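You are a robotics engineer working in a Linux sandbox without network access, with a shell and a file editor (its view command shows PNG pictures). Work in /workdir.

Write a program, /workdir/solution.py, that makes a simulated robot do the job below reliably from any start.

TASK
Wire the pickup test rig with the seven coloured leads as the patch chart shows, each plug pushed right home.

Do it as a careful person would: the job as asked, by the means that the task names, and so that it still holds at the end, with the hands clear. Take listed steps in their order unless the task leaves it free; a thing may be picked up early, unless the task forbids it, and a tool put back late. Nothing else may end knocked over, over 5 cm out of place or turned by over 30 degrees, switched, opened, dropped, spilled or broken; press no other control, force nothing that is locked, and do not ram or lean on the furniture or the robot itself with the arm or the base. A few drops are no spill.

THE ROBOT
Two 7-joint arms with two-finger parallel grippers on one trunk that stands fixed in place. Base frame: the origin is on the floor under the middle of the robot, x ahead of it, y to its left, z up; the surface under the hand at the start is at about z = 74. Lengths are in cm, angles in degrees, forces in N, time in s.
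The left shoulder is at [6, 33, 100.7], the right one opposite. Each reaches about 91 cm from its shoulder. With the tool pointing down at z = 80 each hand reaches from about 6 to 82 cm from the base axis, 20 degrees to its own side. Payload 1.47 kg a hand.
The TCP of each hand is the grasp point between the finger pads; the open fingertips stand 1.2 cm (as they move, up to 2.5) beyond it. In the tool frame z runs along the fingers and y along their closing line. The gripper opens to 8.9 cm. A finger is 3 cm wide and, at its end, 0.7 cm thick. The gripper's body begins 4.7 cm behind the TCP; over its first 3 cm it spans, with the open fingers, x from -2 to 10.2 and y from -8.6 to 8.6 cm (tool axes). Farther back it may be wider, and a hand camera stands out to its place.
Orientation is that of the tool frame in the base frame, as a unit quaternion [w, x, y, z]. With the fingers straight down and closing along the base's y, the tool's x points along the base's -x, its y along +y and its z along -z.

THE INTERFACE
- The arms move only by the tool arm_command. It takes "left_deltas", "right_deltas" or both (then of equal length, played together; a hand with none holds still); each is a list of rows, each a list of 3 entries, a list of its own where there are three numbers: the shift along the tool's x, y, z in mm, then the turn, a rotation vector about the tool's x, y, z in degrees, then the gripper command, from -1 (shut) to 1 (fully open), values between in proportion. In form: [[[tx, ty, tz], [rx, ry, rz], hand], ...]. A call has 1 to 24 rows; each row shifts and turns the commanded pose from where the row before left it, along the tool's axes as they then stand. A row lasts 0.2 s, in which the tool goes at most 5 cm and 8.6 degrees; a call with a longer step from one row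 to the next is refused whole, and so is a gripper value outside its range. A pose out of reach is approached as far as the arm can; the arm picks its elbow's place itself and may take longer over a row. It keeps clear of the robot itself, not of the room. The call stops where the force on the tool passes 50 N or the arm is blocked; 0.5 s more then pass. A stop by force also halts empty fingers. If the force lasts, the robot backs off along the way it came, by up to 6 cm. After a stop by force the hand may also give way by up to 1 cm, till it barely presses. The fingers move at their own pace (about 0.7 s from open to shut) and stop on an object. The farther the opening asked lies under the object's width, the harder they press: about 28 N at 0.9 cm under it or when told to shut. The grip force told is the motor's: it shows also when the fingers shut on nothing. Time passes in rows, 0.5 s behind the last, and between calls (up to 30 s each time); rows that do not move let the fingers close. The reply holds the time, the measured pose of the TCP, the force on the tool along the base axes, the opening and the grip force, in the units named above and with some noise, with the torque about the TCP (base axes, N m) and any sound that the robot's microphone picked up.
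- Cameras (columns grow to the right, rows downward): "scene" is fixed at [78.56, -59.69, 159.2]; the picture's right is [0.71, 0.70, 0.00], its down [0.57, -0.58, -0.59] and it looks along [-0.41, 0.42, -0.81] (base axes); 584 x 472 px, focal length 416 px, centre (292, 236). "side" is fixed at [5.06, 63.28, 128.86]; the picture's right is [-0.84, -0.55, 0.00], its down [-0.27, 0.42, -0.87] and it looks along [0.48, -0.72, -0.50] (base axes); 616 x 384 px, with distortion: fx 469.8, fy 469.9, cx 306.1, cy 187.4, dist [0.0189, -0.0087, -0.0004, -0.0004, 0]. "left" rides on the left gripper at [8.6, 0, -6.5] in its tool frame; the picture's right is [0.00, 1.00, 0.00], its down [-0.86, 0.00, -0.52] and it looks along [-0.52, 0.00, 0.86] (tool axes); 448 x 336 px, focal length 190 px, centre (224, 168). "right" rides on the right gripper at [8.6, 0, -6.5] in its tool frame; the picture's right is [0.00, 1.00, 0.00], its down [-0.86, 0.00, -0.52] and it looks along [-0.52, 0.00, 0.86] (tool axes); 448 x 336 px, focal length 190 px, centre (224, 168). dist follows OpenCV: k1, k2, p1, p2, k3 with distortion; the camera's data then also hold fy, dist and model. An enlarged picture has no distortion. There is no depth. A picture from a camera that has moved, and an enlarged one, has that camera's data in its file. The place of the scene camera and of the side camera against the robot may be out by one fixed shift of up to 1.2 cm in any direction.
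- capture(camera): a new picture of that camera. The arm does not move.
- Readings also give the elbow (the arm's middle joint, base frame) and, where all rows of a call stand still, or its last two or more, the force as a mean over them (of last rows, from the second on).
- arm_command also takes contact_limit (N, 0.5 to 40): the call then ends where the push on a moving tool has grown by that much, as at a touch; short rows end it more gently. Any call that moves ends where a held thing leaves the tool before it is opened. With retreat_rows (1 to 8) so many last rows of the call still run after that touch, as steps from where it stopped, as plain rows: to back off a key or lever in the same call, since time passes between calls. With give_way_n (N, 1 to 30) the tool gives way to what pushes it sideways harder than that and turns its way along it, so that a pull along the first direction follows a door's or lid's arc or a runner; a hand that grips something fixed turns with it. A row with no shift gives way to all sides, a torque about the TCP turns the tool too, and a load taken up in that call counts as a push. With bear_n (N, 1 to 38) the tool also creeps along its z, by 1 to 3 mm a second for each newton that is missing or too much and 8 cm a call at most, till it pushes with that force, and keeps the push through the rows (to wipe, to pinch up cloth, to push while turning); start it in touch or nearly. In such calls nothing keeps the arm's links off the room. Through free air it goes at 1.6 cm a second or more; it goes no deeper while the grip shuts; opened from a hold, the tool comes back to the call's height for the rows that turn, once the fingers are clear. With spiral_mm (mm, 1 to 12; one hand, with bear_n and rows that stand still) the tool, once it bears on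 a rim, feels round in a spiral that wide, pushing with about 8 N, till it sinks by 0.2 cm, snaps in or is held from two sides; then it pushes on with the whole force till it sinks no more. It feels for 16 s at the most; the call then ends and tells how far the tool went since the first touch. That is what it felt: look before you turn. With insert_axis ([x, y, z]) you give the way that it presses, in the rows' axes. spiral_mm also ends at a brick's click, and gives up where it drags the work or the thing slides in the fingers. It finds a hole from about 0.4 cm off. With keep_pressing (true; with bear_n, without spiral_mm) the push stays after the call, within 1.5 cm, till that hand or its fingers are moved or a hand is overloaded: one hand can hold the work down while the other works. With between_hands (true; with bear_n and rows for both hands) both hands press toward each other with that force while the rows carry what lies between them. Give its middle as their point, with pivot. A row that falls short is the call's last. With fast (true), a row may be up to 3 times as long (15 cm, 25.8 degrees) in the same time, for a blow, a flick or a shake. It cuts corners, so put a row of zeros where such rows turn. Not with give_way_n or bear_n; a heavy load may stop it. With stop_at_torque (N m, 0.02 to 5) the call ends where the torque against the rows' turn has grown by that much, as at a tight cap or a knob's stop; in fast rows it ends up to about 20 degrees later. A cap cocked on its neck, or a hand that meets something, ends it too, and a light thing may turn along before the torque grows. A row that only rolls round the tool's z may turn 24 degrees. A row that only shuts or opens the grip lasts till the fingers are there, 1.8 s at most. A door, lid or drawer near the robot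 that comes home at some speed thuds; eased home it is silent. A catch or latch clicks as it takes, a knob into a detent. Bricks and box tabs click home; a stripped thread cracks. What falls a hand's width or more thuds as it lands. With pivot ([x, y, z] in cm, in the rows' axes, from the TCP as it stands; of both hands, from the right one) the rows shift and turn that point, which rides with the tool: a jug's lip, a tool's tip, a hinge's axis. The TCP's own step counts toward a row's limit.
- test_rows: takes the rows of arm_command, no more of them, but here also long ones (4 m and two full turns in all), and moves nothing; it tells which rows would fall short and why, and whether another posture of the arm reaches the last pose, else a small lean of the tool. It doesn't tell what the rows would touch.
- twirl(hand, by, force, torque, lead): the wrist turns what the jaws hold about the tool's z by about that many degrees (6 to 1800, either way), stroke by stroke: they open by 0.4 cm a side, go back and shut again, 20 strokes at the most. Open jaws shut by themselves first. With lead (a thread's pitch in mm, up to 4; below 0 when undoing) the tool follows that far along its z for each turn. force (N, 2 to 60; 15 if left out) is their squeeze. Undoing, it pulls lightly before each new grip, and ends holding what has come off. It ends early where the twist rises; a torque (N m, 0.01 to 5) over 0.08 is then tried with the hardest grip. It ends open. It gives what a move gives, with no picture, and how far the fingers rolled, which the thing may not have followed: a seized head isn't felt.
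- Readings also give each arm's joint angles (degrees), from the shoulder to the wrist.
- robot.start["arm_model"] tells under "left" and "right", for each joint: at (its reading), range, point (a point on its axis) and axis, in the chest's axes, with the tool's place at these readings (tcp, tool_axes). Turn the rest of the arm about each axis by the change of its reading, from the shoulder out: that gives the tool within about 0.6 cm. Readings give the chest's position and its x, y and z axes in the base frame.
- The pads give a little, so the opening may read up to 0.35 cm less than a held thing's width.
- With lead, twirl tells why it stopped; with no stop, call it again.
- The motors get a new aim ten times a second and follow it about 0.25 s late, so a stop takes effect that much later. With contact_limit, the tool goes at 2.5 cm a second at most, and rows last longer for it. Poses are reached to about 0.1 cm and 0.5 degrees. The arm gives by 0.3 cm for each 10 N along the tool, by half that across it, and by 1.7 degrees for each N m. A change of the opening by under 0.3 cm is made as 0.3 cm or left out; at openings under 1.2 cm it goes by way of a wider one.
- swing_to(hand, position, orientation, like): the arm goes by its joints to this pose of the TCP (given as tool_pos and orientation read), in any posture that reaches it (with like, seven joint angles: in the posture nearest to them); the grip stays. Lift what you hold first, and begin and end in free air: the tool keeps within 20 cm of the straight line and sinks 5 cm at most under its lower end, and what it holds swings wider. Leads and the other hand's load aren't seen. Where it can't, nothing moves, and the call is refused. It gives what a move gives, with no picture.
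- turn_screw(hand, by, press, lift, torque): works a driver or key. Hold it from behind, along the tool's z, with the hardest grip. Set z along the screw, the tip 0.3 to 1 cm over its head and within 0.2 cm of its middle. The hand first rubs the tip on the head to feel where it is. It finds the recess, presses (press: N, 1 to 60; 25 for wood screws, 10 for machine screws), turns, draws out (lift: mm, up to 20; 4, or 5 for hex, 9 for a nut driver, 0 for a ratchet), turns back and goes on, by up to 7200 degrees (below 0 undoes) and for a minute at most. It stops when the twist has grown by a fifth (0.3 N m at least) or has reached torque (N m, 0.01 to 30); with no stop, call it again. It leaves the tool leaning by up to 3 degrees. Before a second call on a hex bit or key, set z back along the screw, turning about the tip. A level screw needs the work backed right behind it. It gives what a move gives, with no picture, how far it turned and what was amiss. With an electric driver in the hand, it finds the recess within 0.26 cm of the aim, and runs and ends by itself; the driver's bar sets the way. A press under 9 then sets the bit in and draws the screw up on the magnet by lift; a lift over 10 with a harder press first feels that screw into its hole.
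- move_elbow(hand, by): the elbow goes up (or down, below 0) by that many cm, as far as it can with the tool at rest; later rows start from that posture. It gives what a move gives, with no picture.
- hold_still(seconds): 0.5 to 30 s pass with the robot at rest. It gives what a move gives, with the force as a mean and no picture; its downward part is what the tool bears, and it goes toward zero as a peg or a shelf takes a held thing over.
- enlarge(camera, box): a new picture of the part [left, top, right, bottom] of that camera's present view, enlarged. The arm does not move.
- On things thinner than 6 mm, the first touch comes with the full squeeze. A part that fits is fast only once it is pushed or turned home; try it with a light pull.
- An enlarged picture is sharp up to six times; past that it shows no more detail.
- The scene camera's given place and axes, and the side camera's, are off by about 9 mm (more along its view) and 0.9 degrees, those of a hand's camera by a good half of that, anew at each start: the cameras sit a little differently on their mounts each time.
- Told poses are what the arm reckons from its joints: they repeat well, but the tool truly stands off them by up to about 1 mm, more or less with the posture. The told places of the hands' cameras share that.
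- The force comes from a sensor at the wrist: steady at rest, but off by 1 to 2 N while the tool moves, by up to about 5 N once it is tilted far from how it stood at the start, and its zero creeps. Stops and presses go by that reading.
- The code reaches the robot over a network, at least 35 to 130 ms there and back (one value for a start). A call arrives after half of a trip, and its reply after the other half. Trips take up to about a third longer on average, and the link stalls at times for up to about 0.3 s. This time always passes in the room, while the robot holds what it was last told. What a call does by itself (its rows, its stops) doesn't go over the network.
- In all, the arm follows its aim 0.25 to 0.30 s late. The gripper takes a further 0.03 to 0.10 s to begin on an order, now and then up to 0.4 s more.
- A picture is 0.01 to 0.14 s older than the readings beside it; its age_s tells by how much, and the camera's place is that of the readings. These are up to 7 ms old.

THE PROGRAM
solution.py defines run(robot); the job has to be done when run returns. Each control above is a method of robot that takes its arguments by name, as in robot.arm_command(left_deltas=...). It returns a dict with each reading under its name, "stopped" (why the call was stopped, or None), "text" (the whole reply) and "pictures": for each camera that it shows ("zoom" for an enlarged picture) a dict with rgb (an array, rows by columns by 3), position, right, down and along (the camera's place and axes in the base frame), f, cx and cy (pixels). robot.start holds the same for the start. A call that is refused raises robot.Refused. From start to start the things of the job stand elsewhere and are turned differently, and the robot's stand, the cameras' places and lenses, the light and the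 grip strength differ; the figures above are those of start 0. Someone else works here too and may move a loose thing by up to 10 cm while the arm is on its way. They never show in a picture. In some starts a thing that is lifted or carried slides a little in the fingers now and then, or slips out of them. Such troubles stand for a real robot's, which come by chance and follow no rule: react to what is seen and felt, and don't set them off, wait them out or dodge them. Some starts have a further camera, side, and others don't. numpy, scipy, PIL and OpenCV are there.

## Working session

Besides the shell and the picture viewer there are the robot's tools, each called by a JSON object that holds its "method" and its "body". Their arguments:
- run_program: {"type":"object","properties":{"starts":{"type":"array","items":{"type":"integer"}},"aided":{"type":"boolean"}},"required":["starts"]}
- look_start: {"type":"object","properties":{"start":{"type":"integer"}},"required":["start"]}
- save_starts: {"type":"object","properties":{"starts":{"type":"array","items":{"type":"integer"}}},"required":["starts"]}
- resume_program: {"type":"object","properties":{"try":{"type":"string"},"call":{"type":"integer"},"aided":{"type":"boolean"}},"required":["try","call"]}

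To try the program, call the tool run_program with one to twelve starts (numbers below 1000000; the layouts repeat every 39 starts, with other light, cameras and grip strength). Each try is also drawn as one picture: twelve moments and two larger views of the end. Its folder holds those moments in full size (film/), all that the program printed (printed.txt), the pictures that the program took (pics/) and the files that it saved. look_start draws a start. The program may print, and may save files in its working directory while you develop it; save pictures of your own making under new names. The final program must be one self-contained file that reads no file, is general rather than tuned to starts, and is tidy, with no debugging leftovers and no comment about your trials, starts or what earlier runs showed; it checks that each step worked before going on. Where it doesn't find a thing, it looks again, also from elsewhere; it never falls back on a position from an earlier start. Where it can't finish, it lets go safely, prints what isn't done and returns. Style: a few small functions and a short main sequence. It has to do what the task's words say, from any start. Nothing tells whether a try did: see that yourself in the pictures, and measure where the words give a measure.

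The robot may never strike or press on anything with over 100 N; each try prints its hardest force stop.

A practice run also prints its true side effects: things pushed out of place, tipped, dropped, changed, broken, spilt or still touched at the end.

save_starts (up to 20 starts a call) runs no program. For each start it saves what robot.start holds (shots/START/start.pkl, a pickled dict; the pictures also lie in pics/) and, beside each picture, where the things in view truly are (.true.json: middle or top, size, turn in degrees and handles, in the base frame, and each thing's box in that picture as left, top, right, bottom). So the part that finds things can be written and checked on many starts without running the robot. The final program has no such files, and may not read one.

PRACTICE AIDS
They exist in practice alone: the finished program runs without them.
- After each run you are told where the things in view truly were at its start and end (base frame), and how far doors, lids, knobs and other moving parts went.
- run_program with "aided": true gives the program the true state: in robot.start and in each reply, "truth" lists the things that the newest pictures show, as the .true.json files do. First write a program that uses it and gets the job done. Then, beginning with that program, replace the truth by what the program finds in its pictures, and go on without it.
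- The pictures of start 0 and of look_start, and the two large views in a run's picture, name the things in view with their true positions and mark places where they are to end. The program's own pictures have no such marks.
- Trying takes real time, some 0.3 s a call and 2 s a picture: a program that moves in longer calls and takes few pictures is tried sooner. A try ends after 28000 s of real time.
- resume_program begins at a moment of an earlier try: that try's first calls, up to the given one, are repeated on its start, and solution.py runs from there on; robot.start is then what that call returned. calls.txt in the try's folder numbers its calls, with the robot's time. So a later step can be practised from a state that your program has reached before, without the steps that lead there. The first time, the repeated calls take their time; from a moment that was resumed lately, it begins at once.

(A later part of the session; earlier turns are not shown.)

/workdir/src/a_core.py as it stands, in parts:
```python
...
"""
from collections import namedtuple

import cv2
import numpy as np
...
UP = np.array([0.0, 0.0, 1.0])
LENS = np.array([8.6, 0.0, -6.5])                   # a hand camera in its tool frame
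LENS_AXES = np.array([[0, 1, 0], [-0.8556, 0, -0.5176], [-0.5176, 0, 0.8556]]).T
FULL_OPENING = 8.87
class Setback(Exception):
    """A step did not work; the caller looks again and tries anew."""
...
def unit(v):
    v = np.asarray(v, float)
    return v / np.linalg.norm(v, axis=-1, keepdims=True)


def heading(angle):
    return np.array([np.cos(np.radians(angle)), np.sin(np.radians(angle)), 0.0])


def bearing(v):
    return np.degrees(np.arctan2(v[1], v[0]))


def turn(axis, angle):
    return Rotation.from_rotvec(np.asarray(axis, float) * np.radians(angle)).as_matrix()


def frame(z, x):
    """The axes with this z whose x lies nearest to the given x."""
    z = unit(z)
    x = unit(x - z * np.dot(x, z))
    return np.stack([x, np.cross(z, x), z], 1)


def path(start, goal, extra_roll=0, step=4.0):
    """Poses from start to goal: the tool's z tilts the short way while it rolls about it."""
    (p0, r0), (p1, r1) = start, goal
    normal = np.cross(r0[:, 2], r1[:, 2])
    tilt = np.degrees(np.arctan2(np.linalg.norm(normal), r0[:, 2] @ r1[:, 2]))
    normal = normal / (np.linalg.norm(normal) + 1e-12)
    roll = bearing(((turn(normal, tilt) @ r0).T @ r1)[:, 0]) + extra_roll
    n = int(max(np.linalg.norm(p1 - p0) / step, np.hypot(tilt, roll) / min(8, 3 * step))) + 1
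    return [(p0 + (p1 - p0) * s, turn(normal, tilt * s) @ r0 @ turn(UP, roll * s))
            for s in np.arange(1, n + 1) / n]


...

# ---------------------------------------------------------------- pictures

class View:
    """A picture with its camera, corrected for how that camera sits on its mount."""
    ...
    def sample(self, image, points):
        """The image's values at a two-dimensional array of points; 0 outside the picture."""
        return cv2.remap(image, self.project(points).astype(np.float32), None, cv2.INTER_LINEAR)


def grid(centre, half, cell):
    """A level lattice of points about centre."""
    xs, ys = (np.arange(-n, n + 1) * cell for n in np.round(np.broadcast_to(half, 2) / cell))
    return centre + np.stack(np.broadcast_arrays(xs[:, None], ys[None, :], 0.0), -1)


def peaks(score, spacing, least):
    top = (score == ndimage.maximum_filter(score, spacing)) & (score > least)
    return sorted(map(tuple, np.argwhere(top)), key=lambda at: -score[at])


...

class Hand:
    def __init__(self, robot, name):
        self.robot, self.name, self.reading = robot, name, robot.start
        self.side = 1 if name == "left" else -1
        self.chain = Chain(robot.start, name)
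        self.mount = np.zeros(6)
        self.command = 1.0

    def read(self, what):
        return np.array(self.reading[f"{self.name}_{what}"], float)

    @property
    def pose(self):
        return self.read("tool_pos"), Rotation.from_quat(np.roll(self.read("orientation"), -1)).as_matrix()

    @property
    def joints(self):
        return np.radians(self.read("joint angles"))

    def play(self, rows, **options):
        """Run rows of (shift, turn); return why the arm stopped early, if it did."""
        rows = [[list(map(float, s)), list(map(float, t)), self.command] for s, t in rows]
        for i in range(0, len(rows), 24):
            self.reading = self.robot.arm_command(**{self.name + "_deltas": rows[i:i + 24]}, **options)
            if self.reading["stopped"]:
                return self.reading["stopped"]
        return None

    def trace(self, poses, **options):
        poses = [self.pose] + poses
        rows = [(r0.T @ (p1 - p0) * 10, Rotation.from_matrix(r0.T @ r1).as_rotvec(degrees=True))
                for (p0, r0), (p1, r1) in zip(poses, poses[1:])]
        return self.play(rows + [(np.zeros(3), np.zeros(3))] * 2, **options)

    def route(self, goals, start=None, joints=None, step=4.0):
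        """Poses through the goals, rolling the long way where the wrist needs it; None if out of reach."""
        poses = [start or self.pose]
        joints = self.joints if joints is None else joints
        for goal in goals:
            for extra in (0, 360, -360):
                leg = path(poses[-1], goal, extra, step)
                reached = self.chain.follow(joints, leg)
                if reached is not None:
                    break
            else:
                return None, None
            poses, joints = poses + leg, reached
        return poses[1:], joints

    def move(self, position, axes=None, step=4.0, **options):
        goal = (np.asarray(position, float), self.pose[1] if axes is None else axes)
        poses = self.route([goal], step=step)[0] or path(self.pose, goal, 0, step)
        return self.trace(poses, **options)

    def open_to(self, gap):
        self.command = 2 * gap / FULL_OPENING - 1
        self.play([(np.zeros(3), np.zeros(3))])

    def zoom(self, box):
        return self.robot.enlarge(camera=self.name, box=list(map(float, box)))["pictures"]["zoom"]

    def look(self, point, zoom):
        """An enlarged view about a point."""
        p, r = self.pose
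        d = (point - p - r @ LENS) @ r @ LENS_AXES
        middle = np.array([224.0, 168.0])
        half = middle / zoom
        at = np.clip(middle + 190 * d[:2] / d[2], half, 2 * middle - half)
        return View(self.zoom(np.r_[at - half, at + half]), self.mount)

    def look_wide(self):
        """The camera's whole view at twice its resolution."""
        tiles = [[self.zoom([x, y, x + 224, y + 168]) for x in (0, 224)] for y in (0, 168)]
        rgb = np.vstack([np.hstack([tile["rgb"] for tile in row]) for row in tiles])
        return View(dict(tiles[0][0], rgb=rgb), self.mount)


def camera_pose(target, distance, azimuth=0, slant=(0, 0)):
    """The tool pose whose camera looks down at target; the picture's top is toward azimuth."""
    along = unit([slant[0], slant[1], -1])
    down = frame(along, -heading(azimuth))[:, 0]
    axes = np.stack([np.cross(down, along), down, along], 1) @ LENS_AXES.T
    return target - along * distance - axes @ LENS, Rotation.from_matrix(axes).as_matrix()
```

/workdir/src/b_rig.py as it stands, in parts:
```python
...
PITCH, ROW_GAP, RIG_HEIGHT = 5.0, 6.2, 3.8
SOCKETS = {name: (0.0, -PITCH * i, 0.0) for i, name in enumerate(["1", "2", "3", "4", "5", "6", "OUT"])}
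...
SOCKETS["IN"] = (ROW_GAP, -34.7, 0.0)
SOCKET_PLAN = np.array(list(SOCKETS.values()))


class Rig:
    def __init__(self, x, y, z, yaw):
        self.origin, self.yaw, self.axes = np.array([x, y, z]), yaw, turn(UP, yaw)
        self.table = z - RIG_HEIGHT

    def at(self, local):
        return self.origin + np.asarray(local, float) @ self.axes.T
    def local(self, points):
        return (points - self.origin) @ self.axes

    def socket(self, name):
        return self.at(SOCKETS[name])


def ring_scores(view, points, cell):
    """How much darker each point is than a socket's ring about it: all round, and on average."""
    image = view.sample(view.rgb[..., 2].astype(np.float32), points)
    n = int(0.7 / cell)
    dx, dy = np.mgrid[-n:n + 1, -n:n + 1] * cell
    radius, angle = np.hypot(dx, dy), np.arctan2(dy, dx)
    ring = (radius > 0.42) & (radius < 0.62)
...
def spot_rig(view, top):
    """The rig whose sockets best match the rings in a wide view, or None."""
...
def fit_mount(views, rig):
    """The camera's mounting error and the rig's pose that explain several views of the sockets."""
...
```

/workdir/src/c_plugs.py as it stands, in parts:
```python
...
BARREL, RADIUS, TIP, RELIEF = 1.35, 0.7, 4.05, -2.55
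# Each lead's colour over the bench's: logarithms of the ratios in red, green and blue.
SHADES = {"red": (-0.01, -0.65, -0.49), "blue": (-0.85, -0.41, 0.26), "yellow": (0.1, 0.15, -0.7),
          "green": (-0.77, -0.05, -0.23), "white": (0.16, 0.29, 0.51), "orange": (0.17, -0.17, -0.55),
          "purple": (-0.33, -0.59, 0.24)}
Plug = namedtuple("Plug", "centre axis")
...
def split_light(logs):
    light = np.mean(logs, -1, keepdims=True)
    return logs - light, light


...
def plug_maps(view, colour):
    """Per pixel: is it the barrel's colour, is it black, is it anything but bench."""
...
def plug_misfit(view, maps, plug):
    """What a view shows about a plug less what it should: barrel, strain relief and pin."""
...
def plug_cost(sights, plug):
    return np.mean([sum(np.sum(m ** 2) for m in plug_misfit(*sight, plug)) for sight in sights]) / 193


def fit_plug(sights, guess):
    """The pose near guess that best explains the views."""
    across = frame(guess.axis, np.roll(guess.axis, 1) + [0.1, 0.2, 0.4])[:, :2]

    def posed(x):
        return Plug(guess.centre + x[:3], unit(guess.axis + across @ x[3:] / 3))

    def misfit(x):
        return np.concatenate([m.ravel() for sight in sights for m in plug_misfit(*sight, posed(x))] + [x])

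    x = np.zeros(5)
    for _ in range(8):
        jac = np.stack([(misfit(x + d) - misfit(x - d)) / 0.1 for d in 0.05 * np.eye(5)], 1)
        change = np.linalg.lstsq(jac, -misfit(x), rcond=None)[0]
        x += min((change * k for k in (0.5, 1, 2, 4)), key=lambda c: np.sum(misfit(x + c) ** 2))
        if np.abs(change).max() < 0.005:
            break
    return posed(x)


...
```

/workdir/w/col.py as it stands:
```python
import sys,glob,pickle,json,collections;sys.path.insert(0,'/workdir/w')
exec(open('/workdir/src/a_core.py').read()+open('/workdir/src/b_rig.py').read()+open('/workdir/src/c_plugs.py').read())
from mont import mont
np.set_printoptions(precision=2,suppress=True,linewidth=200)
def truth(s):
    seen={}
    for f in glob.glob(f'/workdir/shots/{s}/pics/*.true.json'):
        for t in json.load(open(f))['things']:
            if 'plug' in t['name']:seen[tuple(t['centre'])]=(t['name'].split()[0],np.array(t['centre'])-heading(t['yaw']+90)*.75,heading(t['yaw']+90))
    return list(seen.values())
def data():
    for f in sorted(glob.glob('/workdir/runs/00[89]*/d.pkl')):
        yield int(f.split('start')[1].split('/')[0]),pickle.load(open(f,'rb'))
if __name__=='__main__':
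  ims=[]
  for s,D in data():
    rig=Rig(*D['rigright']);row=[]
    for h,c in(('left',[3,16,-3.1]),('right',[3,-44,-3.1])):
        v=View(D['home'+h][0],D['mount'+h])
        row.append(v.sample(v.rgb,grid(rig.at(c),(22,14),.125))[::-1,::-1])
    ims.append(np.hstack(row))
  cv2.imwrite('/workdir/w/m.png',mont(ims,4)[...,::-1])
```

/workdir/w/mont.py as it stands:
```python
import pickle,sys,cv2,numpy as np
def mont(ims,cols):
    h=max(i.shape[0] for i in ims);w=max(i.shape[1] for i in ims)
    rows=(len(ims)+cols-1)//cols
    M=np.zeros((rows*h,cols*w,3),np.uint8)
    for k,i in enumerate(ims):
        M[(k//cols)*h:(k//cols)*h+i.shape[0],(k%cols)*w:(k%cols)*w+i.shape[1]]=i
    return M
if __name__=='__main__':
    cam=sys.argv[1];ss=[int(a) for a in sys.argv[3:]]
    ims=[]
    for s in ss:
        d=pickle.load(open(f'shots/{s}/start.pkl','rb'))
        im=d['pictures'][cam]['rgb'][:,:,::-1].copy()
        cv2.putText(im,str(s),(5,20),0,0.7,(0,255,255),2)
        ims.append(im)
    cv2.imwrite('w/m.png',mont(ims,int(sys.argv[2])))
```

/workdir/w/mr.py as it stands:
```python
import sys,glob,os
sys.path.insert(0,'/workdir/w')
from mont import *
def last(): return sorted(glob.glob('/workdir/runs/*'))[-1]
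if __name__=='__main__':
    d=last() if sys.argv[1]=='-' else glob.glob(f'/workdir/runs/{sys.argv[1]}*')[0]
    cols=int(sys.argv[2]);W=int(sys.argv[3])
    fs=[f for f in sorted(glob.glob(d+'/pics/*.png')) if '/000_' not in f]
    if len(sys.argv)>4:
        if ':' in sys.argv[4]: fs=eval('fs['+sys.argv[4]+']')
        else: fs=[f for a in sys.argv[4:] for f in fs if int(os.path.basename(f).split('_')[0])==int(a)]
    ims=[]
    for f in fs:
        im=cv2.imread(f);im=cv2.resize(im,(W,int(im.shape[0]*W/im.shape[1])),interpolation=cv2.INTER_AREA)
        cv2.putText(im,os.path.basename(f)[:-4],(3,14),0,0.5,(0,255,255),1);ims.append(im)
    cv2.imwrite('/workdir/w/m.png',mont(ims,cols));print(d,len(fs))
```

View /workdir/w/m.png

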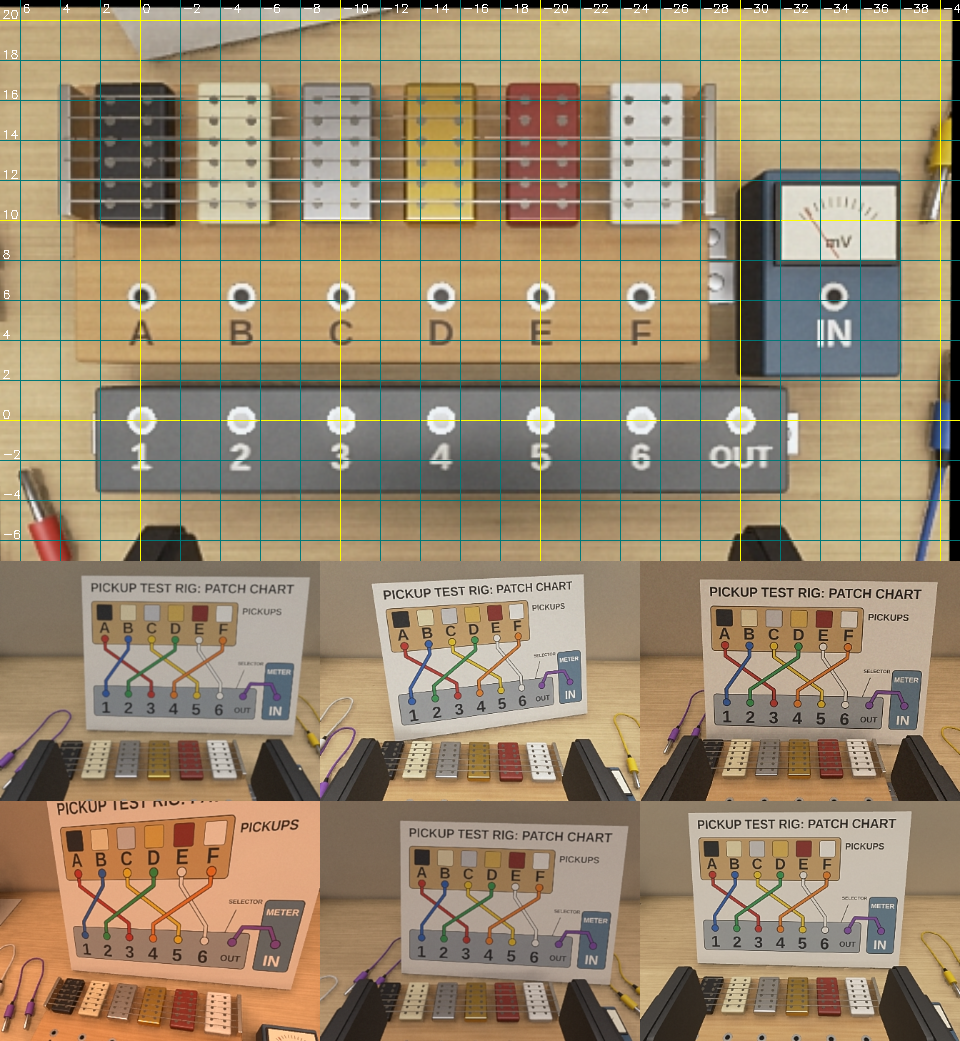

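```bash
cd /workdir && python3 - <<'E'
s=open('src/a_core.py').read()
a=s.index('def path(');b=s.index('# ---------------------------------------------------------------- pictures')
s=s[:a]+'''def path(start, goal, extra_roll=0, step=4.0, swing=8.0):
    """Poses from start to goal: the tool's z tilts the short way while it rolls about it."""
    (p0, r0), (p1, r1) = start, goal
    normal = np.cross(r0[:, 2], r1[:, 2])
    tilt = np.degrees(np.arctan2(np.linalg.norm(normal), r0[:, 2] @ r1[:, 2]))
    normal = normal / (np.linalg.norm(normal) + 1e-12)
    roll = bearing(((turn(normal, tilt) @ r0).T @ r1)[:, 0]) + extra_roll
    n = int(max(np.linalg.norm(p1 - p0) / step, np.hypot(tilt, roll) / swing)) + 1
    return [(p0 + (p1 - p0) * s, turn(normal, tilt * s) @ r0 @ turn(UP, roll * s))
            for s in np.arange(1, n + 1) / n]


def shifted(pose, shift):
    return pose[0] + shift, pose[1]


'''+s[b:]
a=s.index('class Hand:');b=s.index('def camera_pose')
s=s[:a]+'''class Hand:
    def __init__(self, robot, name):
        self.robot, self.name, self.reading = robot, name, robot.start
        self.side = 1 if name == "left" else -1
        self.mount, self.tint = np.zeros(6), None
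        self.command = 1.0
        self.cruise = self.pose[0][2]               # the height at which it clears everything

    def read(self, what):
        return np.array(self.reading[f"{self.name}_{what}"], float)

    @property
    def pose(self):
        return self.read("tool_pos"), Rotation.from_quat(np.roll(self.read("orientation"), -1)).as_matrix()

    def rows(self, goals, rolls=(), **pace):
        poses = [self.pose]
        for goal, roll in zip_longest(goals, rolls, fillvalue=0):
            poses += path(poses[-1], goal, roll, **pace)
        return [[(r0.T @ (p1 - p0) * 10).tolist(), Rotation.from_matrix(r0.T @ r1).as_rotvec(degrees=True).tolist(),
                 self.command] for (p0, r0), (p1, r1) in zip(poses, poses[1:])]

    def play(self, rows, **options):
        """Run the rows; return why the arm stopped early, if it did."""
        for i in range(0, len(rows), 24):
            self.reading = self.robot.arm_command(**{self.name + "_deltas": rows[i:i + 24]}, **options)
            if self.reading["stopped"]:
                return self.reading["stopped"]
        return None

    def rest(self, rows):
        return [[[0, 0, 0], [0, 0, 0], self.command]] * rows

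    def reaches(self, goals, rolls=()):
        try:
            reply = self.robot.test_rows(**{self.name + "_deltas": self.rows(goals, rolls, step=200, swing=65)})
        except self.robot.Refused:
            return False
        return "fall short" not in reply["text"]

    def follow(self, goals, rolls=(), step=4.0):
        """Go through the poses in free air."""
        stopped = self.play(self.rows(goals, rolls, step=step) + self.rest(2))
        position, axes = self.pose
        if stopped or np.linalg.norm(position - goals[-1][0]) > 0.5 or np.trace(axes.T @ goals[-1][1]) < 2.997:
            raise Setback(f"the {self.name} hand did not get there: {stopped or 'out of reach'}")

    def feel(self, goal, force, step=0.2):
        """Creep to a pose; return whether something stopped the hand."""
        return bool(self.play(self.rows([goal], step=step), contact_limit=force))

    def route(self, goal, then=()):
        """(poses, rolls) over everything to goal, with the wrist so wound that it can go on; or None."""
        lifted = [shifted(pose, UP * max(0, self.cruise - pose[0][2])) for pose in (self.pose, goal)]
        for roll in (0, 360, -360):
            if self.reaches([*lifted, goal, *then], (0, roll)):
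                return [*lifted, goal], (0, roll)
        return None

    def open_to(self, gap):
        self.command = 2 * gap / FULL_OPENING - 1
        self.play(self.rest(1))

    def look(self, point, zoom):
        """An enlarged view about a point."""
        p, r = self.pose
        d = (point - p - r @ LENS) @ r @ LENS_AXES
        middle = np.array([224.0, 168.0])
        half = middle / zoom
        at = np.clip(middle + 190 * d[:2] / d[2], half, 2 * middle - half)
        reply = self.robot.enlarge(camera=self.name, box=np.r_[at - half, at + half].tolist())
        return View(reply["pictures"]["zoom"], self.mount, self.tint)

    def look_from(self, point, distance, slant, zoom, azimuths=(0, 45, -45, 90, -90)):
        """A view down at a point, or None if the camera cannot get there."""
        for azimuth in azimuths:
            route = self.route(camera_pose(point, distance, azimuth, slant))
            if route:
                self.follow(*route)
                return self.look(point, zoom)
        return None


'''+s[b:]
s=s.replace('from collections import namedtuple\n','from collections import namedtuple\nfrom itertools import product, zip_longest\n')
open('src/a_core.py','w').write(s)
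s=open('src/c_plugs.py').read()
s=s.replace('"yellow": (0.1, 0.15, -0.7)','"yellow": (0.15, 0.15, -0.8)').replace('"orange": (0.17, -0.17, -0.55)','"orange": (0.17, -0.16, -0.5)')
open('src/c_plugs.py','w').write(s)
E
cat > w/t3.py <<'E'
from col import *
# can the rig be spotted in single enlarged views?
for s,D in data():
    rig=Rig(*D['rigright']);p=D['wide']
    out=[]
    for k in(1,.75,.5):
        q=dict(p,rgb=cv2.resize(p['rgb'],None,fx=k,fy=k,interpolation=cv2.INTER_AREA),f=p['f']*k,cx=p['cx']*k,cy=p['cy']*k)
        r=spot_rig(View(q,np.zeros(6)),77.8);out.append(None if r is None else round(float(np.linalg.norm(r.origin-rig.origin)),1))
    print(s,out,end='; ')
E
python3 w/t3.py
```

```text
0 [0.2, 0.2, 0.2]; 24 [0.9, 0.9, 0.9]; 1 [0.2, 0.2, 0.2]; 10 [1.4, 1.4, 1.4]; 11 [0.7, 0.7, 0.7]; 12 [1.0, 1.0, 1.0]; 14 [0.5, 0.5, 0.5]; 26 [0.4, 0.4, 0.4]; 27 [0.8, 0.8, 0.8]; 3 [0.2, 0.2, 0.2]; 4 [0.6, 0.6, 0.6]; 5 [0.5, 0.5, 0.5]; 
```

```bash
cd /workdir && python3 - <<'E'
s=open('src/b_rig.py').read()
s=s.replace('''SOCKET_PLAN = np.array(list(SOCKETS.values()))
''','''SOCKET_PLAN = np.array(list(SOCKETS.values()))
# Its parts as (near, far, right, left, top): selector, board, pickups, meter.
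BLOCKS = [(-3.6, 1.7, -32.4, 2.3, 0), (2.9, 16.7, -28.4, 3.3, 0), (9.7, 16.7, -28.4, 3.6, 1.8),
          (2.2, 12.4, -38.0, -31.2, 0)]
''')
s=s.replace('''        self.table = z - RIG_HEIGHT
''','''        self.table = z - RIG_HEIGHT
        self.seated = {}                            # socket: colour of the plug in it
''')
s=s.replace('''        return self.at(SOCKETS[name])
''','''        return self.at(SOCKETS[name])

    def clearance(self, points):
        """How far each point is from the rig and the plugs in it."""
        plugs = [(x - 0.6, x + 0.6, y - 0.6, y + 0.6, 3.6) for x, y, _ in map(SOCKETS.get, self.seated)]
        x, y, z = np.moveaxis(self.local(points), -1, 0)
        return np.min([np.max([near - x, x - far, right - y, y - left, z - top], 0)
                       for near, far, right, left, top in BLOCKS + plugs], 0)
''')
open('src/b_rig.py','w').write(s)
E
cat > src/d_hold.py <<'E'


# ---------------------------------------------------------------- holds

GAP, SKIN = 2.7, 0.4                                # the opening before a grasp; the fingertips' rounding
SLANT = 35                                          # between the fingers and a plug that they push home
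LANE = -9.5                                         # the free strip before the selector, in the rig's frame
Grasp = namedtuple("Grasp", "cost plug held pose")


def gripper_outline(gap):
    """Points SKIN inside the gripper and its camera, in the tool frame."""
    sections = np.array([(-22, 4.2, 4.2), (-14, 4, 4.5), (-9, 3.2, 5.5), (-4.7, 2.3, 6.1), (-2, 1.15, gap / 2 + 1.7),
                         (1.2, 1.15, gap / 2 + 1.1), (2.1, 1.15, gap / 2 + 0.3)])
    body = [(i * np.interp(z, sections[:, 0], sections[:, 1]), j * np.interp(z, sections[:, 0], sections[:, 2]), z)
            for z in np.r_[-22:-8:2, -7.7:1.5:1, 2.1] for i in (-1, 0, 1) for j in (-1, -0.5, 0, 0.5, 1)
            if abs(j) == 1 or z < -4]
    fittings = [(x, y, z) for x, z in [(8, -6.4), (10, -7.5), (11.6, -9.5), (9, -12), (-6.6, -9.4), (-6.6, -14)]
                for y in (-1.6, 0, 1.6)]
    return np.array(body + fittings)


OUTLINE = gripper_outline(GAP)


def hold(angle, depth, flipped=False):
    """Where a plug lies in the tool frame when the fingers meet its barrel at this angle and depth."""
    sine, cosine = np.sin(np.radians(angle)) * (-1 if flipped else 1), np.cos(np.radians(angle))
    axis = np.array([sine, 0, cosine])
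    return Plug(2.1 * UP + 0.15 * axis - (1.15 * abs(cosine) - depth) * frame(axis, -UP)[:, 0], axis)


def holding(held, plug, back):
    """The tool pose that puts the held plug at this place, with the gripper on the side back."""
    axes = frame(plug.axis, back) @ frame(held.axis, -UP).T
    return plug.centre - axes @ held.centre, axes


def room(rig, pose):
    """How far the gripper at a pose stays off the table and off the rig."""
    points = pose[0] + OUTLINE @ pose[1].T
    return points[:, 2].min() - rig.table - SKIN, rig.clearance(points).min() - SKIN


class Clutter:
    """What else stands or lies on the table about a place."""
    CELL, HALF = 0.25, 24

    def __init__(self, rig, views, centre):
        self.centre = np.r_[centre[:2], rig.table + 0.4]
        points = grid(self.centre, self.HALF, self.CELL)
        bench = np.max([view.sample(1 - plug_maps(view, "red")[..., 2], points) for view in views], 0)
        seen = np.sum([view.sample(np.ones(view.rgb.shape[:2], np.float32), points) for view in views], 0) > 1.5
        self.covered = (1 - bench) * seen
        bulky = (self.covered > 0.5) & (rig.clearance(points) > 3) & (rig.local(points)[..., 0] > LANE - 5)
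        bulky = ndimage.binary_opening(bulky, cv2.getStructuringElement(cv2.MORPH_ELLIPSE, (9, 9)))
        bulky[0, 0] = True
        self.distance = (ndimage.distance_transform_edt(~bulky) - ndimage.distance_transform_edt(bulky)) * self.CELL

    def value(self, plan, points):
        cells = ((points - self.centre)[:, :2] + self.HALF) / self.CELL
        return ndimage.map_coordinates(plan, cells.T, order=1, mode="nearest")

    def cost(self, pose):
        """Grows as the gripper nears bulky things or its fingertips come down on something."""
        points = pose[0] + OUTLINE @ pose[1].T
        height = points[:, 2] - self.centre[2]
        nearest = np.min(self.value(self.distance, points) + 0.4 * np.maximum(height - 13, 0))
        low = height < 1
        return 2 * max(2.5 - nearest, 0) + (3 * self.value(self.covered, points[low]).mean() if low.any() else 0)


def grasps(rig, clutter, plugs, angles, flips):
    """The clear ways to take one of the plugs, the best first."""
    found = []
    for plug, angle, flipped, roll in product(plugs, angles, flips, range(-180, 180, 20)):
        back = turn(plug.axis, roll) @ frame(plug.axis, UP + [1e-3, 0, 0])[:, 0]
        for depth in (0.8, 0.5, 0.2):
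            held = hold(angle, depth, flipped)
            pose = holding(held, plug, back)
            table, boxes = np.minimum(room(rig, pose), room(rig, shifted(pose, -3 * pose[1][:, 2])))
            if table > 0 and boxes > 0.2:
                cost = (clutter.cost(pose) + (abs(roll) / 60) ** 2 * (1.2 + plug.axis[2]) + 2 * (1 + pose[1][2, 2])
                        + max(1 - boxes, 0) - depth)
                found.append(Grasp(cost, plug, held, pose))
                break
    return sorted(found, key=lambda grasp: grasp.cost)


def upright(rig, socket, height):
    """A plug standing over a socket, its tip so high above the rim."""
    return Plug(rig.socket(socket) + UP * (height + TIP), -UP)


def leans(rig, socket, held):
    """The sides to which the gripper can lean over a socket, the best first."""
    wanted = (165, 150, 180, 135, -165, 120, -150, -135) if SOCKETS[socket][0] == 0 else (-75, -90, -60, -105, -45, -120)
    home = upright(rig, socket, BARREL - TIP)
    sides = [rig.axes @ heading(angle) for angle in wanted]
    return [side for side in sides if room(rig, holding(held, home, side))[1] > 0.15]
E
cat > w/t4.py <<'E'
from col import *
exec(open('/workdir/src/d_hold.py').read())
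rig=Rig(40,10,77.8,0)
for d in (.2,.8):
    h=hold(35,d);print(h,h.centre+TIP*h.axis)
h=hold(35,.2)
for s in '3A1B5C2D6E4F':
    home=upright(rig,s,BARREL-TIP)
    print(s,[(a,round(room(rig,holding(h,home,heading(a)))[1],1).item()) for a in ((165,150,180,135,-165,120,-150,-135) if s in '123456' else (-75,-90,-60,-105,-45,-120))])
    rig.seated[s]=1
p=Plug(np.array([30,0,74.7]),heading(90))
for a in(35,60,90,120):print(a,room(rig,holding(hold(a,.2),p,UP)))
E
python3 w/t4.py
```

```text
Plug(centre=array([-0.52,  0.  ,  2.65]), axis=array([0.57, 0.  , 0.82])) [1.8  0.   5.97]
Plug(centre=array([-0.03,  0.  ,  2.3 ]), axis=array([0.57, 0.  , 0.82])) [2.29 0.   5.62]
3 [(165, 0.4), (150, 0.4), (180, 0.4), (135, 0.4), (-165, 0.4), (120, 0.4), (-150, 0.4), (-135, 0.4)]
A [(-75, 0.1), (-90, 0.4), (-60, -0.0), (-105, 0.4), (-45, -0.1), (-120, -0.1)]
1 [(165, 0.4), (150, 0.4), (180, 0.4), (135, 0.4), (-165, 0.4), (120, 0.4), (-150, 0.4), (-135, 0.4)]
B [(-75, 0.1), (-90, 0.4), (-60, -0.0), (-105, 0.4), (-45, -0.1), (-120, 0.4)]
5 [(165, 0.4), (150, 0.4), (180, 0.4), (135, 0.4), (-165, 0.4), (120, 0.4), (-150, 0.4), (-135, 0.4)]
C [(-75, 0.1), (-90, 0.4), (-60, -0.0), (-105, 0.4), (-45, -0.1), (-120, -0.1)]
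2 [(165, 0.4), (150, 0.4), (180, 0.4), (135, -0.3), (-165, 0.4), (120, -0.2), (-150, 0.4), (-135, -0.3)]
D [(-75, 0.1), (-90, 0.4), (-60, -0.0), (-105, 0.4), (-45, -0.1), (-120, 0.4)]
6 [(165, 0.4), (150, 0.4), (180, 0.4), (135, -0.3), (-165, 0.4), (120, -0.2), (-150, 0.4), (-135, 0.4)]
E [(-75, 0.1), (-90, 0.4), (-60, -0.0), (-105, 0.4), (-45, -0.1), (-120, 0.4)]
4 [(165, 0.4), (150, 0.4), (180, 0.4), (135, -0.3), (-165, 0.4), (120, -0.2), (-150, 0.4), (-135, -0.3)]
F [(-75, 0.1), (-90, 0.4), (-60, -0.0), (-105, 0.4), (-45, -0.1), (-120, 0.4)]
35 (np.float64(0.09999999999999998), np.float64(-0.10000000000000153))
60 (np.float64(0.09999999999999998), np.float64(1.029629629629632))
90 (np.float64(0.10000000000001419), np.float64(2.1000000000000143))
120 (np.float64(0.09999999999999998), np.float64(1.029629629629632))
```

```bash
cd /workdir && python3 - <<'E'
s=open('src/d_hold.py').read()
a=s.index('def gripper_outline');b=s.index('def hold(')
s=s[:a]+'''def gripper_outline():
    """Points SKIN inside the gripper and its camera, in the tool frame."""
    zs, thick, wide = np.array([(-22, 4.2, 4.6), (-14, 4, 4.8), (-9, 3.2, 5), (-4.7, 2.3, 6.1), (-2, 0, GAP / 2 + 1.7),
                                (1.2, 0, GAP / 2 + 1.1), (2.1, 0, GAP / 2 + 0.3)]).T
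    points = [(x, y, z) for x, z in [(8, -6.4), (10, -7.5), (11.6, -9.5), (9, -12), (-6.6, -9.4), (-6.6, -14)]
              for y in (-1.6, 0, 1.6)]
    for z, i, j in product(np.r_[-22:-8:2, -7.7:1.5:1, 2.1], (-1, 0, 1), (-1, 1)):
        points.append((i * 1.15, j * np.interp(z, zs, wide), z))
        if z < -4:
            points.append((i * np.interp(z, zs, thick), j * 3, z))
    return np.array(points)


OUTLINE = gripper_outline()


'''+s[b:]
s=s.replace('(-75, -90, -60, -105, -45, -120)','(-90, -75, -105, -60, -120)').replace('[1] > 0.15]','[1] > -0.1]')
open('src/d_hold.py','w').write(s)

s=open('src/c_plugs.py').read()
a=s.index('def fit_plug')
s=s[:a]+'''def fit_plug(sights, guess, anchor=1.0):
    """The pose that best explains the views; anchor is how firmly it is tied to guess."""
    across = frame(guess.axis, np.roll(guess.axis, 1) + [0.1, 0.2, 0.4])[:, :2]

    def posed(x):
        return Plug(guess.centre + x[:3], unit(guess.axis + across @ x[3:] / 3))

    def misfit(x):
        return np.concatenate([m.ravel() for sight in sights for m in plug_misfit(*sight, posed(x))] + [anchor * x])

    x = np.zeros(5)
    for _ in range(12):
        jac = np.stack([(misfit(x + d) - misfit(x - d)) / 0.1 for d in 0.05 * np.eye(5)], 1)
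        change = np.linalg.lstsq(jac, -misfit(x), rcond=None)[0]
        x += min((change * k for k in (0.5, 1, 2, 4)), key=lambda c: np.sum(misfit(x + c) ** 2))
        if np.abs(change).max() < 0.005:
            break
    return posed(x)


def find_plugs(views, colour, centre, half, heights):
    """The plugs of a colour that the views agree on, the best match first."""
    sights = [(view, plug_maps(view, colour)) for view in views]
    layers, scores = np.stack([grid(np.r_[centre[:2], z], half, 0.25) for z in heights]), []
    for view, maps in sights:
        size = 0.35 * view.f / np.linalg.norm(view.position - centre)
        blob = cv2.GaussianBlur(maps[..., 0], (0, 0), size) - cv2.GaussianBlur(maps[..., 0], (0, 0), 4 * size)
        scores.append([view.sample(blob, layer) for layer in layers])
    axes = [unit(heading(a) + UP * rise) for rise in (0, -0.6, -1.7) for a in range(0, 360, 20)] + [-UP]
    found = []
    for at in peaks(np.mean(scores, 0), 9, 0.28)[:8]:
        guess = min((Plug(layers[at], axis) for axis in axes), key=lambda p: plug_cost(sights, p))
        if plug_cost(sights, guess) < 0.8:
            plug = fit_plug(sights, guess)
            found.append((plug_cost(sights, plug), plug))
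    plugs = []
    for cost, plug in sorted(found, key=lambda f: f[0]):
        if cost < 0.4 and all(np.linalg.norm(plug.centre - other.centre) > 1.2 for other in plugs):
            plugs.append(plug)
            LOG('   found', colour, round(cost, 2), plug.centre, plug.axis)
    return plugs
'''
open('src/c_plugs.py','w').write(s)
E
cat > src/e_work.py <<'E'


# ---------------------------------------------------------------- the bench

WORK_HEIGHT = 74.0
LOOKOUTS = [(-5, 14), (12, 16), (-5, -42), (10, -48), (-9, -5), (-9, -25), (8, -5), (8, -25), (3, 30), (3, -62)]


class Bench:
    """The two hands, the rig, and where each lead was last seen."""

    def __init__(self, robot):
        self.left, self.right = Hand(robot, "left"), Hand(robot, "right")
        self.rig, self.busy, self.places = None, None, {}
        for hand in (self.left, self.right):
            hand.cruise = WORK_HEIGHT + 36
            self.park(hand)

    def park(self, hand):
        aside = camera_pose(np.array([38, hand.side * 52, WORK_HEIGHT]), 49, hand.side * 10)
        route = hand.route(aside)
        if not route:
            raise Setback(f"the {hand.name} hand finds no way aside")
        hand.follow(*route)

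    def use(self, hand):
        """Give this hand the bench, with the other out of its way."""
        if self.busy not in (None, hand):
            self.park(self.busy)
        self.busy = hand
        return hand

    def hands_for(self, place):
        return (self.left, self.right) if self.rig.local(place)[1] > 3 else (self.right, self.left)


def find_rig(bench):
    hand = bench.use(bench.right)
    for x, y, distance in [(47, -5, 46), (45, -18, 40), (45, 10, 40), (55, -5, 40), (35, -5, 40)]:
        view = hand.look_from(np.array([x, y, WORK_HEIGHT + RIG_HEIGHT]), distance, (0.1, 0), 1.3)
        rig = view and spot_rig(view, WORK_HEIGHT + RIG_HEIGHT)
        if rig:
            return rig
    raise Setback("the rig is not in sight")


def calibrate(bench, hand, rig):
    """Learn from the sockets how the hand's camera sits and tints; return the rig as this hand sees it."""
    side, middle = bench.use(hand).side, rig.at([3, -17, 0])
    stations = [(32, 0, (0.15, 0)), (28, -50, (0, -0.15)), (36, 0, (0.4, 0)), (28, 35, (0.1, -0.3)), (30, -25, (0.05, -0.5))]
    hand.cruise = rig.table + 20
    views = [hand.look_from(middle, distance, (x, y * side), 1.6, (azimuth * side, 0))
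             for distance, azimuth, (x, y) in stations]
    views = [view for view in views if view]
    hand.mount, rig = fit_mount(views, rig)
    strip = grid(rig.at([LANE, -15, -RIG_HEIGHT]), (3, 12), 0.5)
    colours = np.vstack([View(view.picture, hand.mount).sample(view.rgb, strip).reshape(-1, 3) for view in views])
    hand.tint = np.median(split_light(np.log(colours[colours.min(1) > 30] + 8.0))[0], 0)
    return rig


def settled(rig, plug):
    """The plug, laid flat on the table if it nearly is."""
    if plug.centre[2] < rig.table + RADIUS + 0.35 and abs(plug.axis[2]) < 0.22:
        return Plug(np.r_[plug.centre[:2], rig.table + RADIUS], unit(plug.axis * [1, 1, 0]))
    return plug


def views_of(bench, place, distance, zoom):
    """Views of a place from the left, the right and the front, none from behind the rig."""
    rig = bench.rig
    forward = max(0.1, (rig.local(place)[0] - 12) / distance)
    for hand in bench.hands_for(place):
        views = [bench.use(hand).look_from(place, distance, slant, zoom)
                 for slant in [(forward, -0.45), (forward, 0.45), (forward + 0.4, 0)]]
        views = [view for view in views if view]
        if len(views) >= 2:
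            return views
    return []


def loose_plugs(bench, views, colour, place, half):
    rig = bench.rig
    plugs = find_plugs(views, colour, place, half, rig.table + np.arange(RADIUS, 10, 0.5)) if views else []
    return [settled(rig, plug) for plug in plugs if -17 < rig.local(plug.centre)[0] < 32 and not any(
        np.linalg.norm(plug.centre - upright(rig, socket, BARREL - TIP).centre) < 1.5 for socket in rig.seated)][:2]


def locate(bench, colour):
    """The loose plugs of a lead and the clutter about them: where it was last seen, or else anywhere."""
    rig = bench.rig
    lookouts = [rig.at([x, y, -RIG_HEIGHT]) for x, y in LOOKOUTS]
    while True:
        if colour in bench.places:
            place = bench.places.pop(colour)
            views = views_of(bench, place, 33, 2.0)
            plugs = loose_plugs(bench, views, colour, place, 13)
            if plugs:
                bench.places[colour] = np.mean([plug.centre for plug in plugs], 0)
                return plugs, Clutter(rig, views, bench.places[colour])
        if not lookouts:
            raise Setback(f"the {colour} lead is not in sight")
        place = lookouts.pop(0)
        views = views_of(bench, place, 38, 1.7)
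        for other in [colour] + [c for c in SHADES if c not in bench.places and c not in rig.seated.values() and c != colour]:
            plugs = loose_plugs(bench, views, other, place, 16)
            if plugs:
                bench.places[other] = np.mean([plug.centre for plug in plugs], 0)


# ---------------------------------------------------------------- taking and laying

def refit(hand, colour, plug, zoom, anchor):
    """The plug as a close look shows it, or None if it isn't there."""
    view = hand.look(plug.centre + plug.axis * 0.7, zoom)
    sights = [(view, plug_maps(view, colour))]
    found = fit_plug(sights, plug, anchor)
    LOG('   refit', round(plug_cost(sights, found), 2), found.centre - plug.centre, found.axis - plug.axis)
    return found if plug_cost(sights, found) < 0.5 else None


def in_hand(hand, colour, held):
    """Where the plug now lies in the tool frame."""
    position, axes = hand.pose
    plug = abs(hand.read("finger_gap") - 2 * RADIUS) < 0.25 and refit(
        hand, colour, Plug(position + axes @ held.centre, axes @ held.axis), 2.6, 4)
    if not plug:
        raise Setback(f"the {colour} plug is not in the fingers")
    return Plug((plug.centre - position) @ axes * [1, 0, 1], unit(plug.axis @ axes * [1, 0, 1]))


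def standoff(pose, distance):
    return shifted(pose, -distance * pose[1][:, 2])


def take(bench, hand, colour, grasp, route):
    """Grasp the plug and lift it a little; return where it lies in the tool frame."""
    hand.open_to(GAP + 1)
    hand.follow(*route)
    plug = refit(hand, colour, grasp.plug, 3, 4)
    if not plug:
        raise Setback(f"the {colour} plug has moved")
    hand.open_to(GAP)
    pose = holding(grasp.held, settled(bench.rig, plug), -grasp.pose[1][:, 2])
    hand.follow([standoff(pose, 1.5)], step=1.5)
    if hand.feel(standoff(pose, -0.1), 4):
        LOG('   touched', (hand.pose[0] - pose[0]))
        hand.follow([shifted(hand.pose, 0.12 * UP)])
    hand.open_to(0)
    hand.follow([shifted(hand.pose, 3 * UP)], step=1)
    return in_hand(hand, colour, grasp.held)


def let_go(hand):
    hand.open_to(GAP)
    hand.follow([standoff(hand.pose, 5)], step=1)


def level(rig, held, x, y, height, azimuth):
    """The tool pose that holds the plug level at this place by the rig, from above."""
    return holding(held, Plug(rig.at([x, y, height - RIG_HEIGHT]), rig.axes @ heading(azimuth)), UP)


def lay_poses(rig, grasp, held, y):
    """From the grasp to the strip before the selector, with the other plug left on the right."""
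    return [shifted(grasp.pose, 24 * UP), level(rig, held, LANE + 1, y - 6, 25, 75), level(rig, held, LANE, y, 12, 75),
            level(rig, held, LANE, y + 2, RADIUS + 1, 75)]


def relay(bench, colour, plugs, clutter, socket):
    """Lay one of the plugs before the selector, where the right hand can take it aslant."""
    rig = bench.rig
    options = grasps(rig, clutter, plugs, (90, 70, 110, 50), (False, True))
    for hand in bench.hands_for(plugs[0].centre):
        y = SOCKETS[socket][1] if hand is bench.right else -3
        for grasp in options[:8]:
            route = bench.use(hand).route(standoff(grasp.pose, 6), [grasp.pose] + lay_poses(rig, grasp, grasp.held, y))
            if route:
                LOG(' relay', hand.name, round(grasp.cost, 1), grasp.held.axis, grasp.pose[1][:, 2])
                held = take(bench, hand, colour, grasp, route)
                hand.follow(lay_poses(rig, grasp, held, y), step=2)
                bench.places[colour] = rig.at([LANE, y - 3, -RIG_HEIGHT])
                hand.feel(shifted(hand.pose, -1.2 * UP), 3)
                return let_go(hand)
    raise Setback(f"no hand can take the {colour} lead")


# ---------------------------------------------------------------- plugging

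def carry_poses(rig, grasp, held, socket, side, first):
    """From the grasp to just over the socket: the first plug by way of the strip, the second over the cords."""
    x, y, _ = SOCKETS[socket]
    if first:
        way = [shifted(grasp.pose, 24 * UP), level(rig, held, LANE + 1, y - 6, 25, 70), level(rig, held, LANE + 1, y, 13, 70)]
    else:
        way = [shifted(grasp.pose, 6 * UP), level(rig, held, -3, y, 20, -50), level(rig, held, x + 1, y - 1, 20, -50),
               holding(held, upright(rig, socket, 7), side)]
    return way + [holding(held, upright(rig, socket, 1.5), side)]


def push_home(bench, socket, held, side):
    rig, hand = bench.rig, bench.right

    def height():
        position, axes = hand.pose
        return (position + axes @ (held.centre + TIP * held.axis) - rig.socket(socket))[2]

    hand.look(rig.socket(socket) + UP * 2, 2.5)
    s = hand.feel(holding(held, upright(rig, socket, -0.8), side), 4)
    LOG('   in', s, round(height(), 2), hand.read('force'))
    if height() > -0.4:
        s = hand.play(hand.rest(2), bear_n=10, spiral_mm=5, insert_axis=held.axis.tolist())
        LOG('   spiral', s, round(height(), 2), hand.reading['text'][-300:])
    for k in range(1):
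        s = hand.feel(shifted(hand.pose, -UP * (height() + 2.7 + 1.2)), 30)
        LOG('   push', s, round(height(), 2), hand.read('force'), [l for l in hand.reading['text'].split('\n') if 'sound' in l or 'click' in l])
    hand.look(rig.socket(socket) + UP * 1.5, 3)
    hand.open_to(GAP - 0.5)
    hand.look(rig.socket(socket) + UP * 1.5, 3)
    TRUTH(hand, rig.socket(socket))
    hand.follow([standoff(hand.pose, 5)], step=1)


def plug_in(bench, colour, socket):
    rig, hand = bench.rig, bench.right
    first = colour not in rig.seated.values()
    plugs, clutter = locate(bench, colour)
    for grasp in [g for g in grasps(rig, clutter, plugs, (SLANT,), (False,)) if g.cost < 6][:5]:
        for side in leans(rig, socket, grasp.held)[:3]:
            route = bench.use(hand).route(standoff(grasp.pose, 6), [grasp.pose] + carry_poses(rig, grasp, grasp.held, socket, side, first))
            if route:
                LOG(' take', round(grasp.cost, 1), rig.local(grasp.plug.centre), grasp.plug.axis, grasp.pose[1][:, 2], grasp.held.centre, round(bearing(side)))
                held = take(bench, hand, colour, grasp, route)
                way = carry_poses(rig, grasp, held, socket, side, first)
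                for pose in way:
                    hand.follow([pose], step=2)
                    SNAP(bench)
                push_home(bench, socket, held, side)
                SNAP(bench)
                rig.seated[socket] = colour
                bench.places[colour] = rig.at([LANE + 1, SOCKETS[socket][1] - 9, -RIG_HEIGHT + 2])
                return True
    relay(bench, colour, plugs, clutter, socket)
    return False
E
cat > src/y_debug.py <<'E'

np.set_printoptions(precision=2, suppress=True, linewidth=200)
import os
LOGF = []
def LOG(*a):
    with open('log.txt', 'a') as f:
        print(*a, file=f)
def TRUTH(hand, near):
    t = hand.robot.capture(camera=hand.name).get('truth')
    if t:
        t = t if isinstance(t, list) else t['things']
        LOG('   truth', [(x['name'][:3], (np.array(x['centre']) - near).round(2).tolist(), x['tilt']) for x in t if 'plug' in x['name'] and np.linalg.norm(np.array(x['centre']) - near) < 3])
def SNAP(bench, cam='scene', w=105):
    robot = bench.right.robot
    c = robot.start['pictures'][cam]
    d = bench.rig.at([-3, -15, 5]) - c['position']
    u = np.array([c['cx'] + c['f'] * (d @ c['right']) / (d @ c['along']), c['cy'] + c['f'] * (d @ c['down']) / (d @ c['along'])])
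    H, W = c['rgb'].shape[:2]; h = w * H / W
    u = np.clip(u, [w, h], [W - w, H - h])
    robot.enlarge(camera=cam, box=[u[0] - w, u[1] - h, u[0] + w, u[1] + h])
E
cat > src/z_main.py <<'E'

def run(robot):
    bench = Bench(robot)
    rig = find_rig(bench)
    calibrate(bench, bench.left, rig)
    bench.rig = calibrate(bench, bench.right, rig)
    LOG(bench.rig.origin, bench.right.tint, bench.left.tint)
    for colour, ends in [("red", "3A"), ("blue", "1B")]:
        for socket in ends:
            LOG(colour, socket, bench.right.reading['t'])
            for attempt in range(4):
                try:
                    if plug_in(bench, colour, socket):
                        break
                except Setback as e:
                    LOG('SETBACK', e, bench.right.read('joint angles'))
                    SNAP(bench)
                    return
E
cat > w/build.sh <<'E'
cd /workdir; cat src/a_core.py src/b_rig.py src/c_plugs.py src/d_hold.py src/e_work.py src/y_debug.py src/z_main.py > solution.py; python3 -c "import ast;ast.parse(open('solution.py').read())"
E
sh w/build.sh
```

```text
(no output)
```

{"method": "run_program", "body": {"starts": [0], "aided": true}}

```text
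start 0: the program ran to its end; ended at 176 s after 133 calls; force stops 0; side effects: tr red lead b is still touched; picture: runs/011_start0/film.png
truly, at the start (base frame, cm): green patch lead middle [30.7, 19.5, 74.4]; green plug middle [39.1, 24.6, 74.7], turned -70.0 degrees; green plug middle [40.3, 21.8, 74.7], turned -67.0 degrees; red patch lead middle [32.6, 14.9, 74.3]; red plug middle [42.6, 15.8, 74.7], turned -93.0 degrees; red plug middle [41.8, 11.8, 74.7], turned -96.0 degrees; white patch lead middle [60.1, 26.1, 74.3]; white plug middle [50.8, 29.5, 74.7], turned 82.0 degrees; white plug middle [50.2, 25.4, 74.7], turned 82.0 degrees; purple patch lead middle [65.8, 11.5, 74.3]; purple plug middle [57.4, 16.9, 74.7], turned 69.0 degrees; purple plug middle [55.9, 12.9, 74.7], turned 69.0 degrees; blue patch lead middle [26.7, -38.1, 74.3]; blue plug middle [33.6, -31.0, 74.7], turned -56.0 degrees; blue plug middle [35.9, -34.5, 74.7], turned -56.0 degrees; orange patch lead middle [38.1, -50.1, 74.3]
truly, at the end (base frame, cm): green patch lead middle [30.7, 19.4, 74.3]; green plug middle [39.2, 24.3, 74.7], turned -72.0 degrees; green plug middle [40.4, 21.4, 74.7], turned -67.0 degrees; red patch lead middle [44.8, -10.6, 85.0]; red plug middle [43.0, -6.2, 78.5], turned 70.0 degrees; red plug middle [36.5, -10.9, 79.0], turned 44.0 degrees; white patch lead middle [60.1, 26.1, 74.3]; white plug middle [50.8, 29.5, 74.7], turned 82.0 degrees; white plug middle [50.2, 25.4, 74.7], turned 82.0 degrees; purple patch lead middle [65.8, 11.5, 74.3]; purple plug middle [57.4, 16.9, 74.7], turned 69.0 degrees; purple plug middle [55.9, 12.9, 74.7], turned 69.0 degrees; blue patch lead middle [26.7, -38.1, 74.3]; blue plug middle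 [33.6, -31.0, 74.7], turned -56.0 degrees; blue plug middle [35.9, -34.5, 74.7], turned -56.0 degrees; orange patch lead middle [38.1, -50.1, 74.3]
```

```bash
cd /workdir && cat runs/011_start0/log.txt; python3 w/mr.py - 5 360 '-20:'
```

```text
[42.91  3.52 77.81] [ 0.18  0.03 -0.21] [ 0.16  0.04 -0.2 ]
red 3 63.6
   found red 0.09 [40.85 11.78 74.75] [ 0.99 -0.11  0.  ]
   found red 0.09 [41.65 15.76 74.74] [ 1.   -0.04 -0.02]
   found green 0.14 [39.35 21.3  74.82] [ 0.92  0.39 -0.03]
   found green 0.15 [38.2  24.16 74.82] [ 0.94  0.34 -0.02]
   found white 0.24 [51.14 25.13 74.81] [-0.99  0.12  0.09]
   found red 0.09 [41.63 15.76 74.75] [ 1.   -0.04 -0.01]
   found red 0.09 [40.85 11.78 74.72] [ 0.99 -0.11 -0.  ]
 take 0.7 [-1.22 12.25 -3.1 ] [ 1.   -0.04 -0.  ] [ 0.82 -0.04 -0.57] [-0.52  0.    2.65] 165
   refit 0.07 [ 0.06 -0.08 -0.2 ] [0.   0.01 0.  ]
   refit 0.08 [-0.21 -0.21 -0.48] [-0.   -0.01  0.04]
   in True -0.18 [ 0.7 -0.3 -0.4]
   spiral stopped in row 2 (right hand): it sank and bears again, or is held from two sides; the commanded pose is now the measured one -1.9 .0, -120.0]
the right tool went since the first touch: [0.26, 0.03, -1.0]
chest position: [0.0, -0.01, 100.72]
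chest axes: [[1.0, 0.0, 0.0], [0.0, 1.0, 0.0], [0.0, 0.0, 1.0]]
stopped in row 2 (right hand): it sank and bears again, or is held from two sides; the commanded pose is now the measured one
   push True -2.73 [ 0.8 -0.5  0.9] []
   truth [('red', [0.03, 0.28, 0.69], 1)]
red A 142.7
   found red 0.06 [ 37.16 -11.1   76.56] [-0.79 -0.   -0.61]
   found red 0.38 [43.12 -6.36 79.39] [ 0.13 -0.   -0.99]
 take 0.2 [ -5.83 -14.59  -1.25] [-0.79 -0.   -0.61] [-0.3  -0.   -0.96] [-0.28  0.    2.48] -90
   refit 0.08 [-0.08  0.13 -0.12] [ 0.03 -0.01 -0.04]
   refit 0.78 [ 0.05 -0.03 -0.16] [-0.07  0.01  0.08]
SETBACK the red plug is not in the fingers [-69.5 -55.8  91.4 129.5  59.8  81.8 166. ]
/workdir/runs/011_start0 20
```

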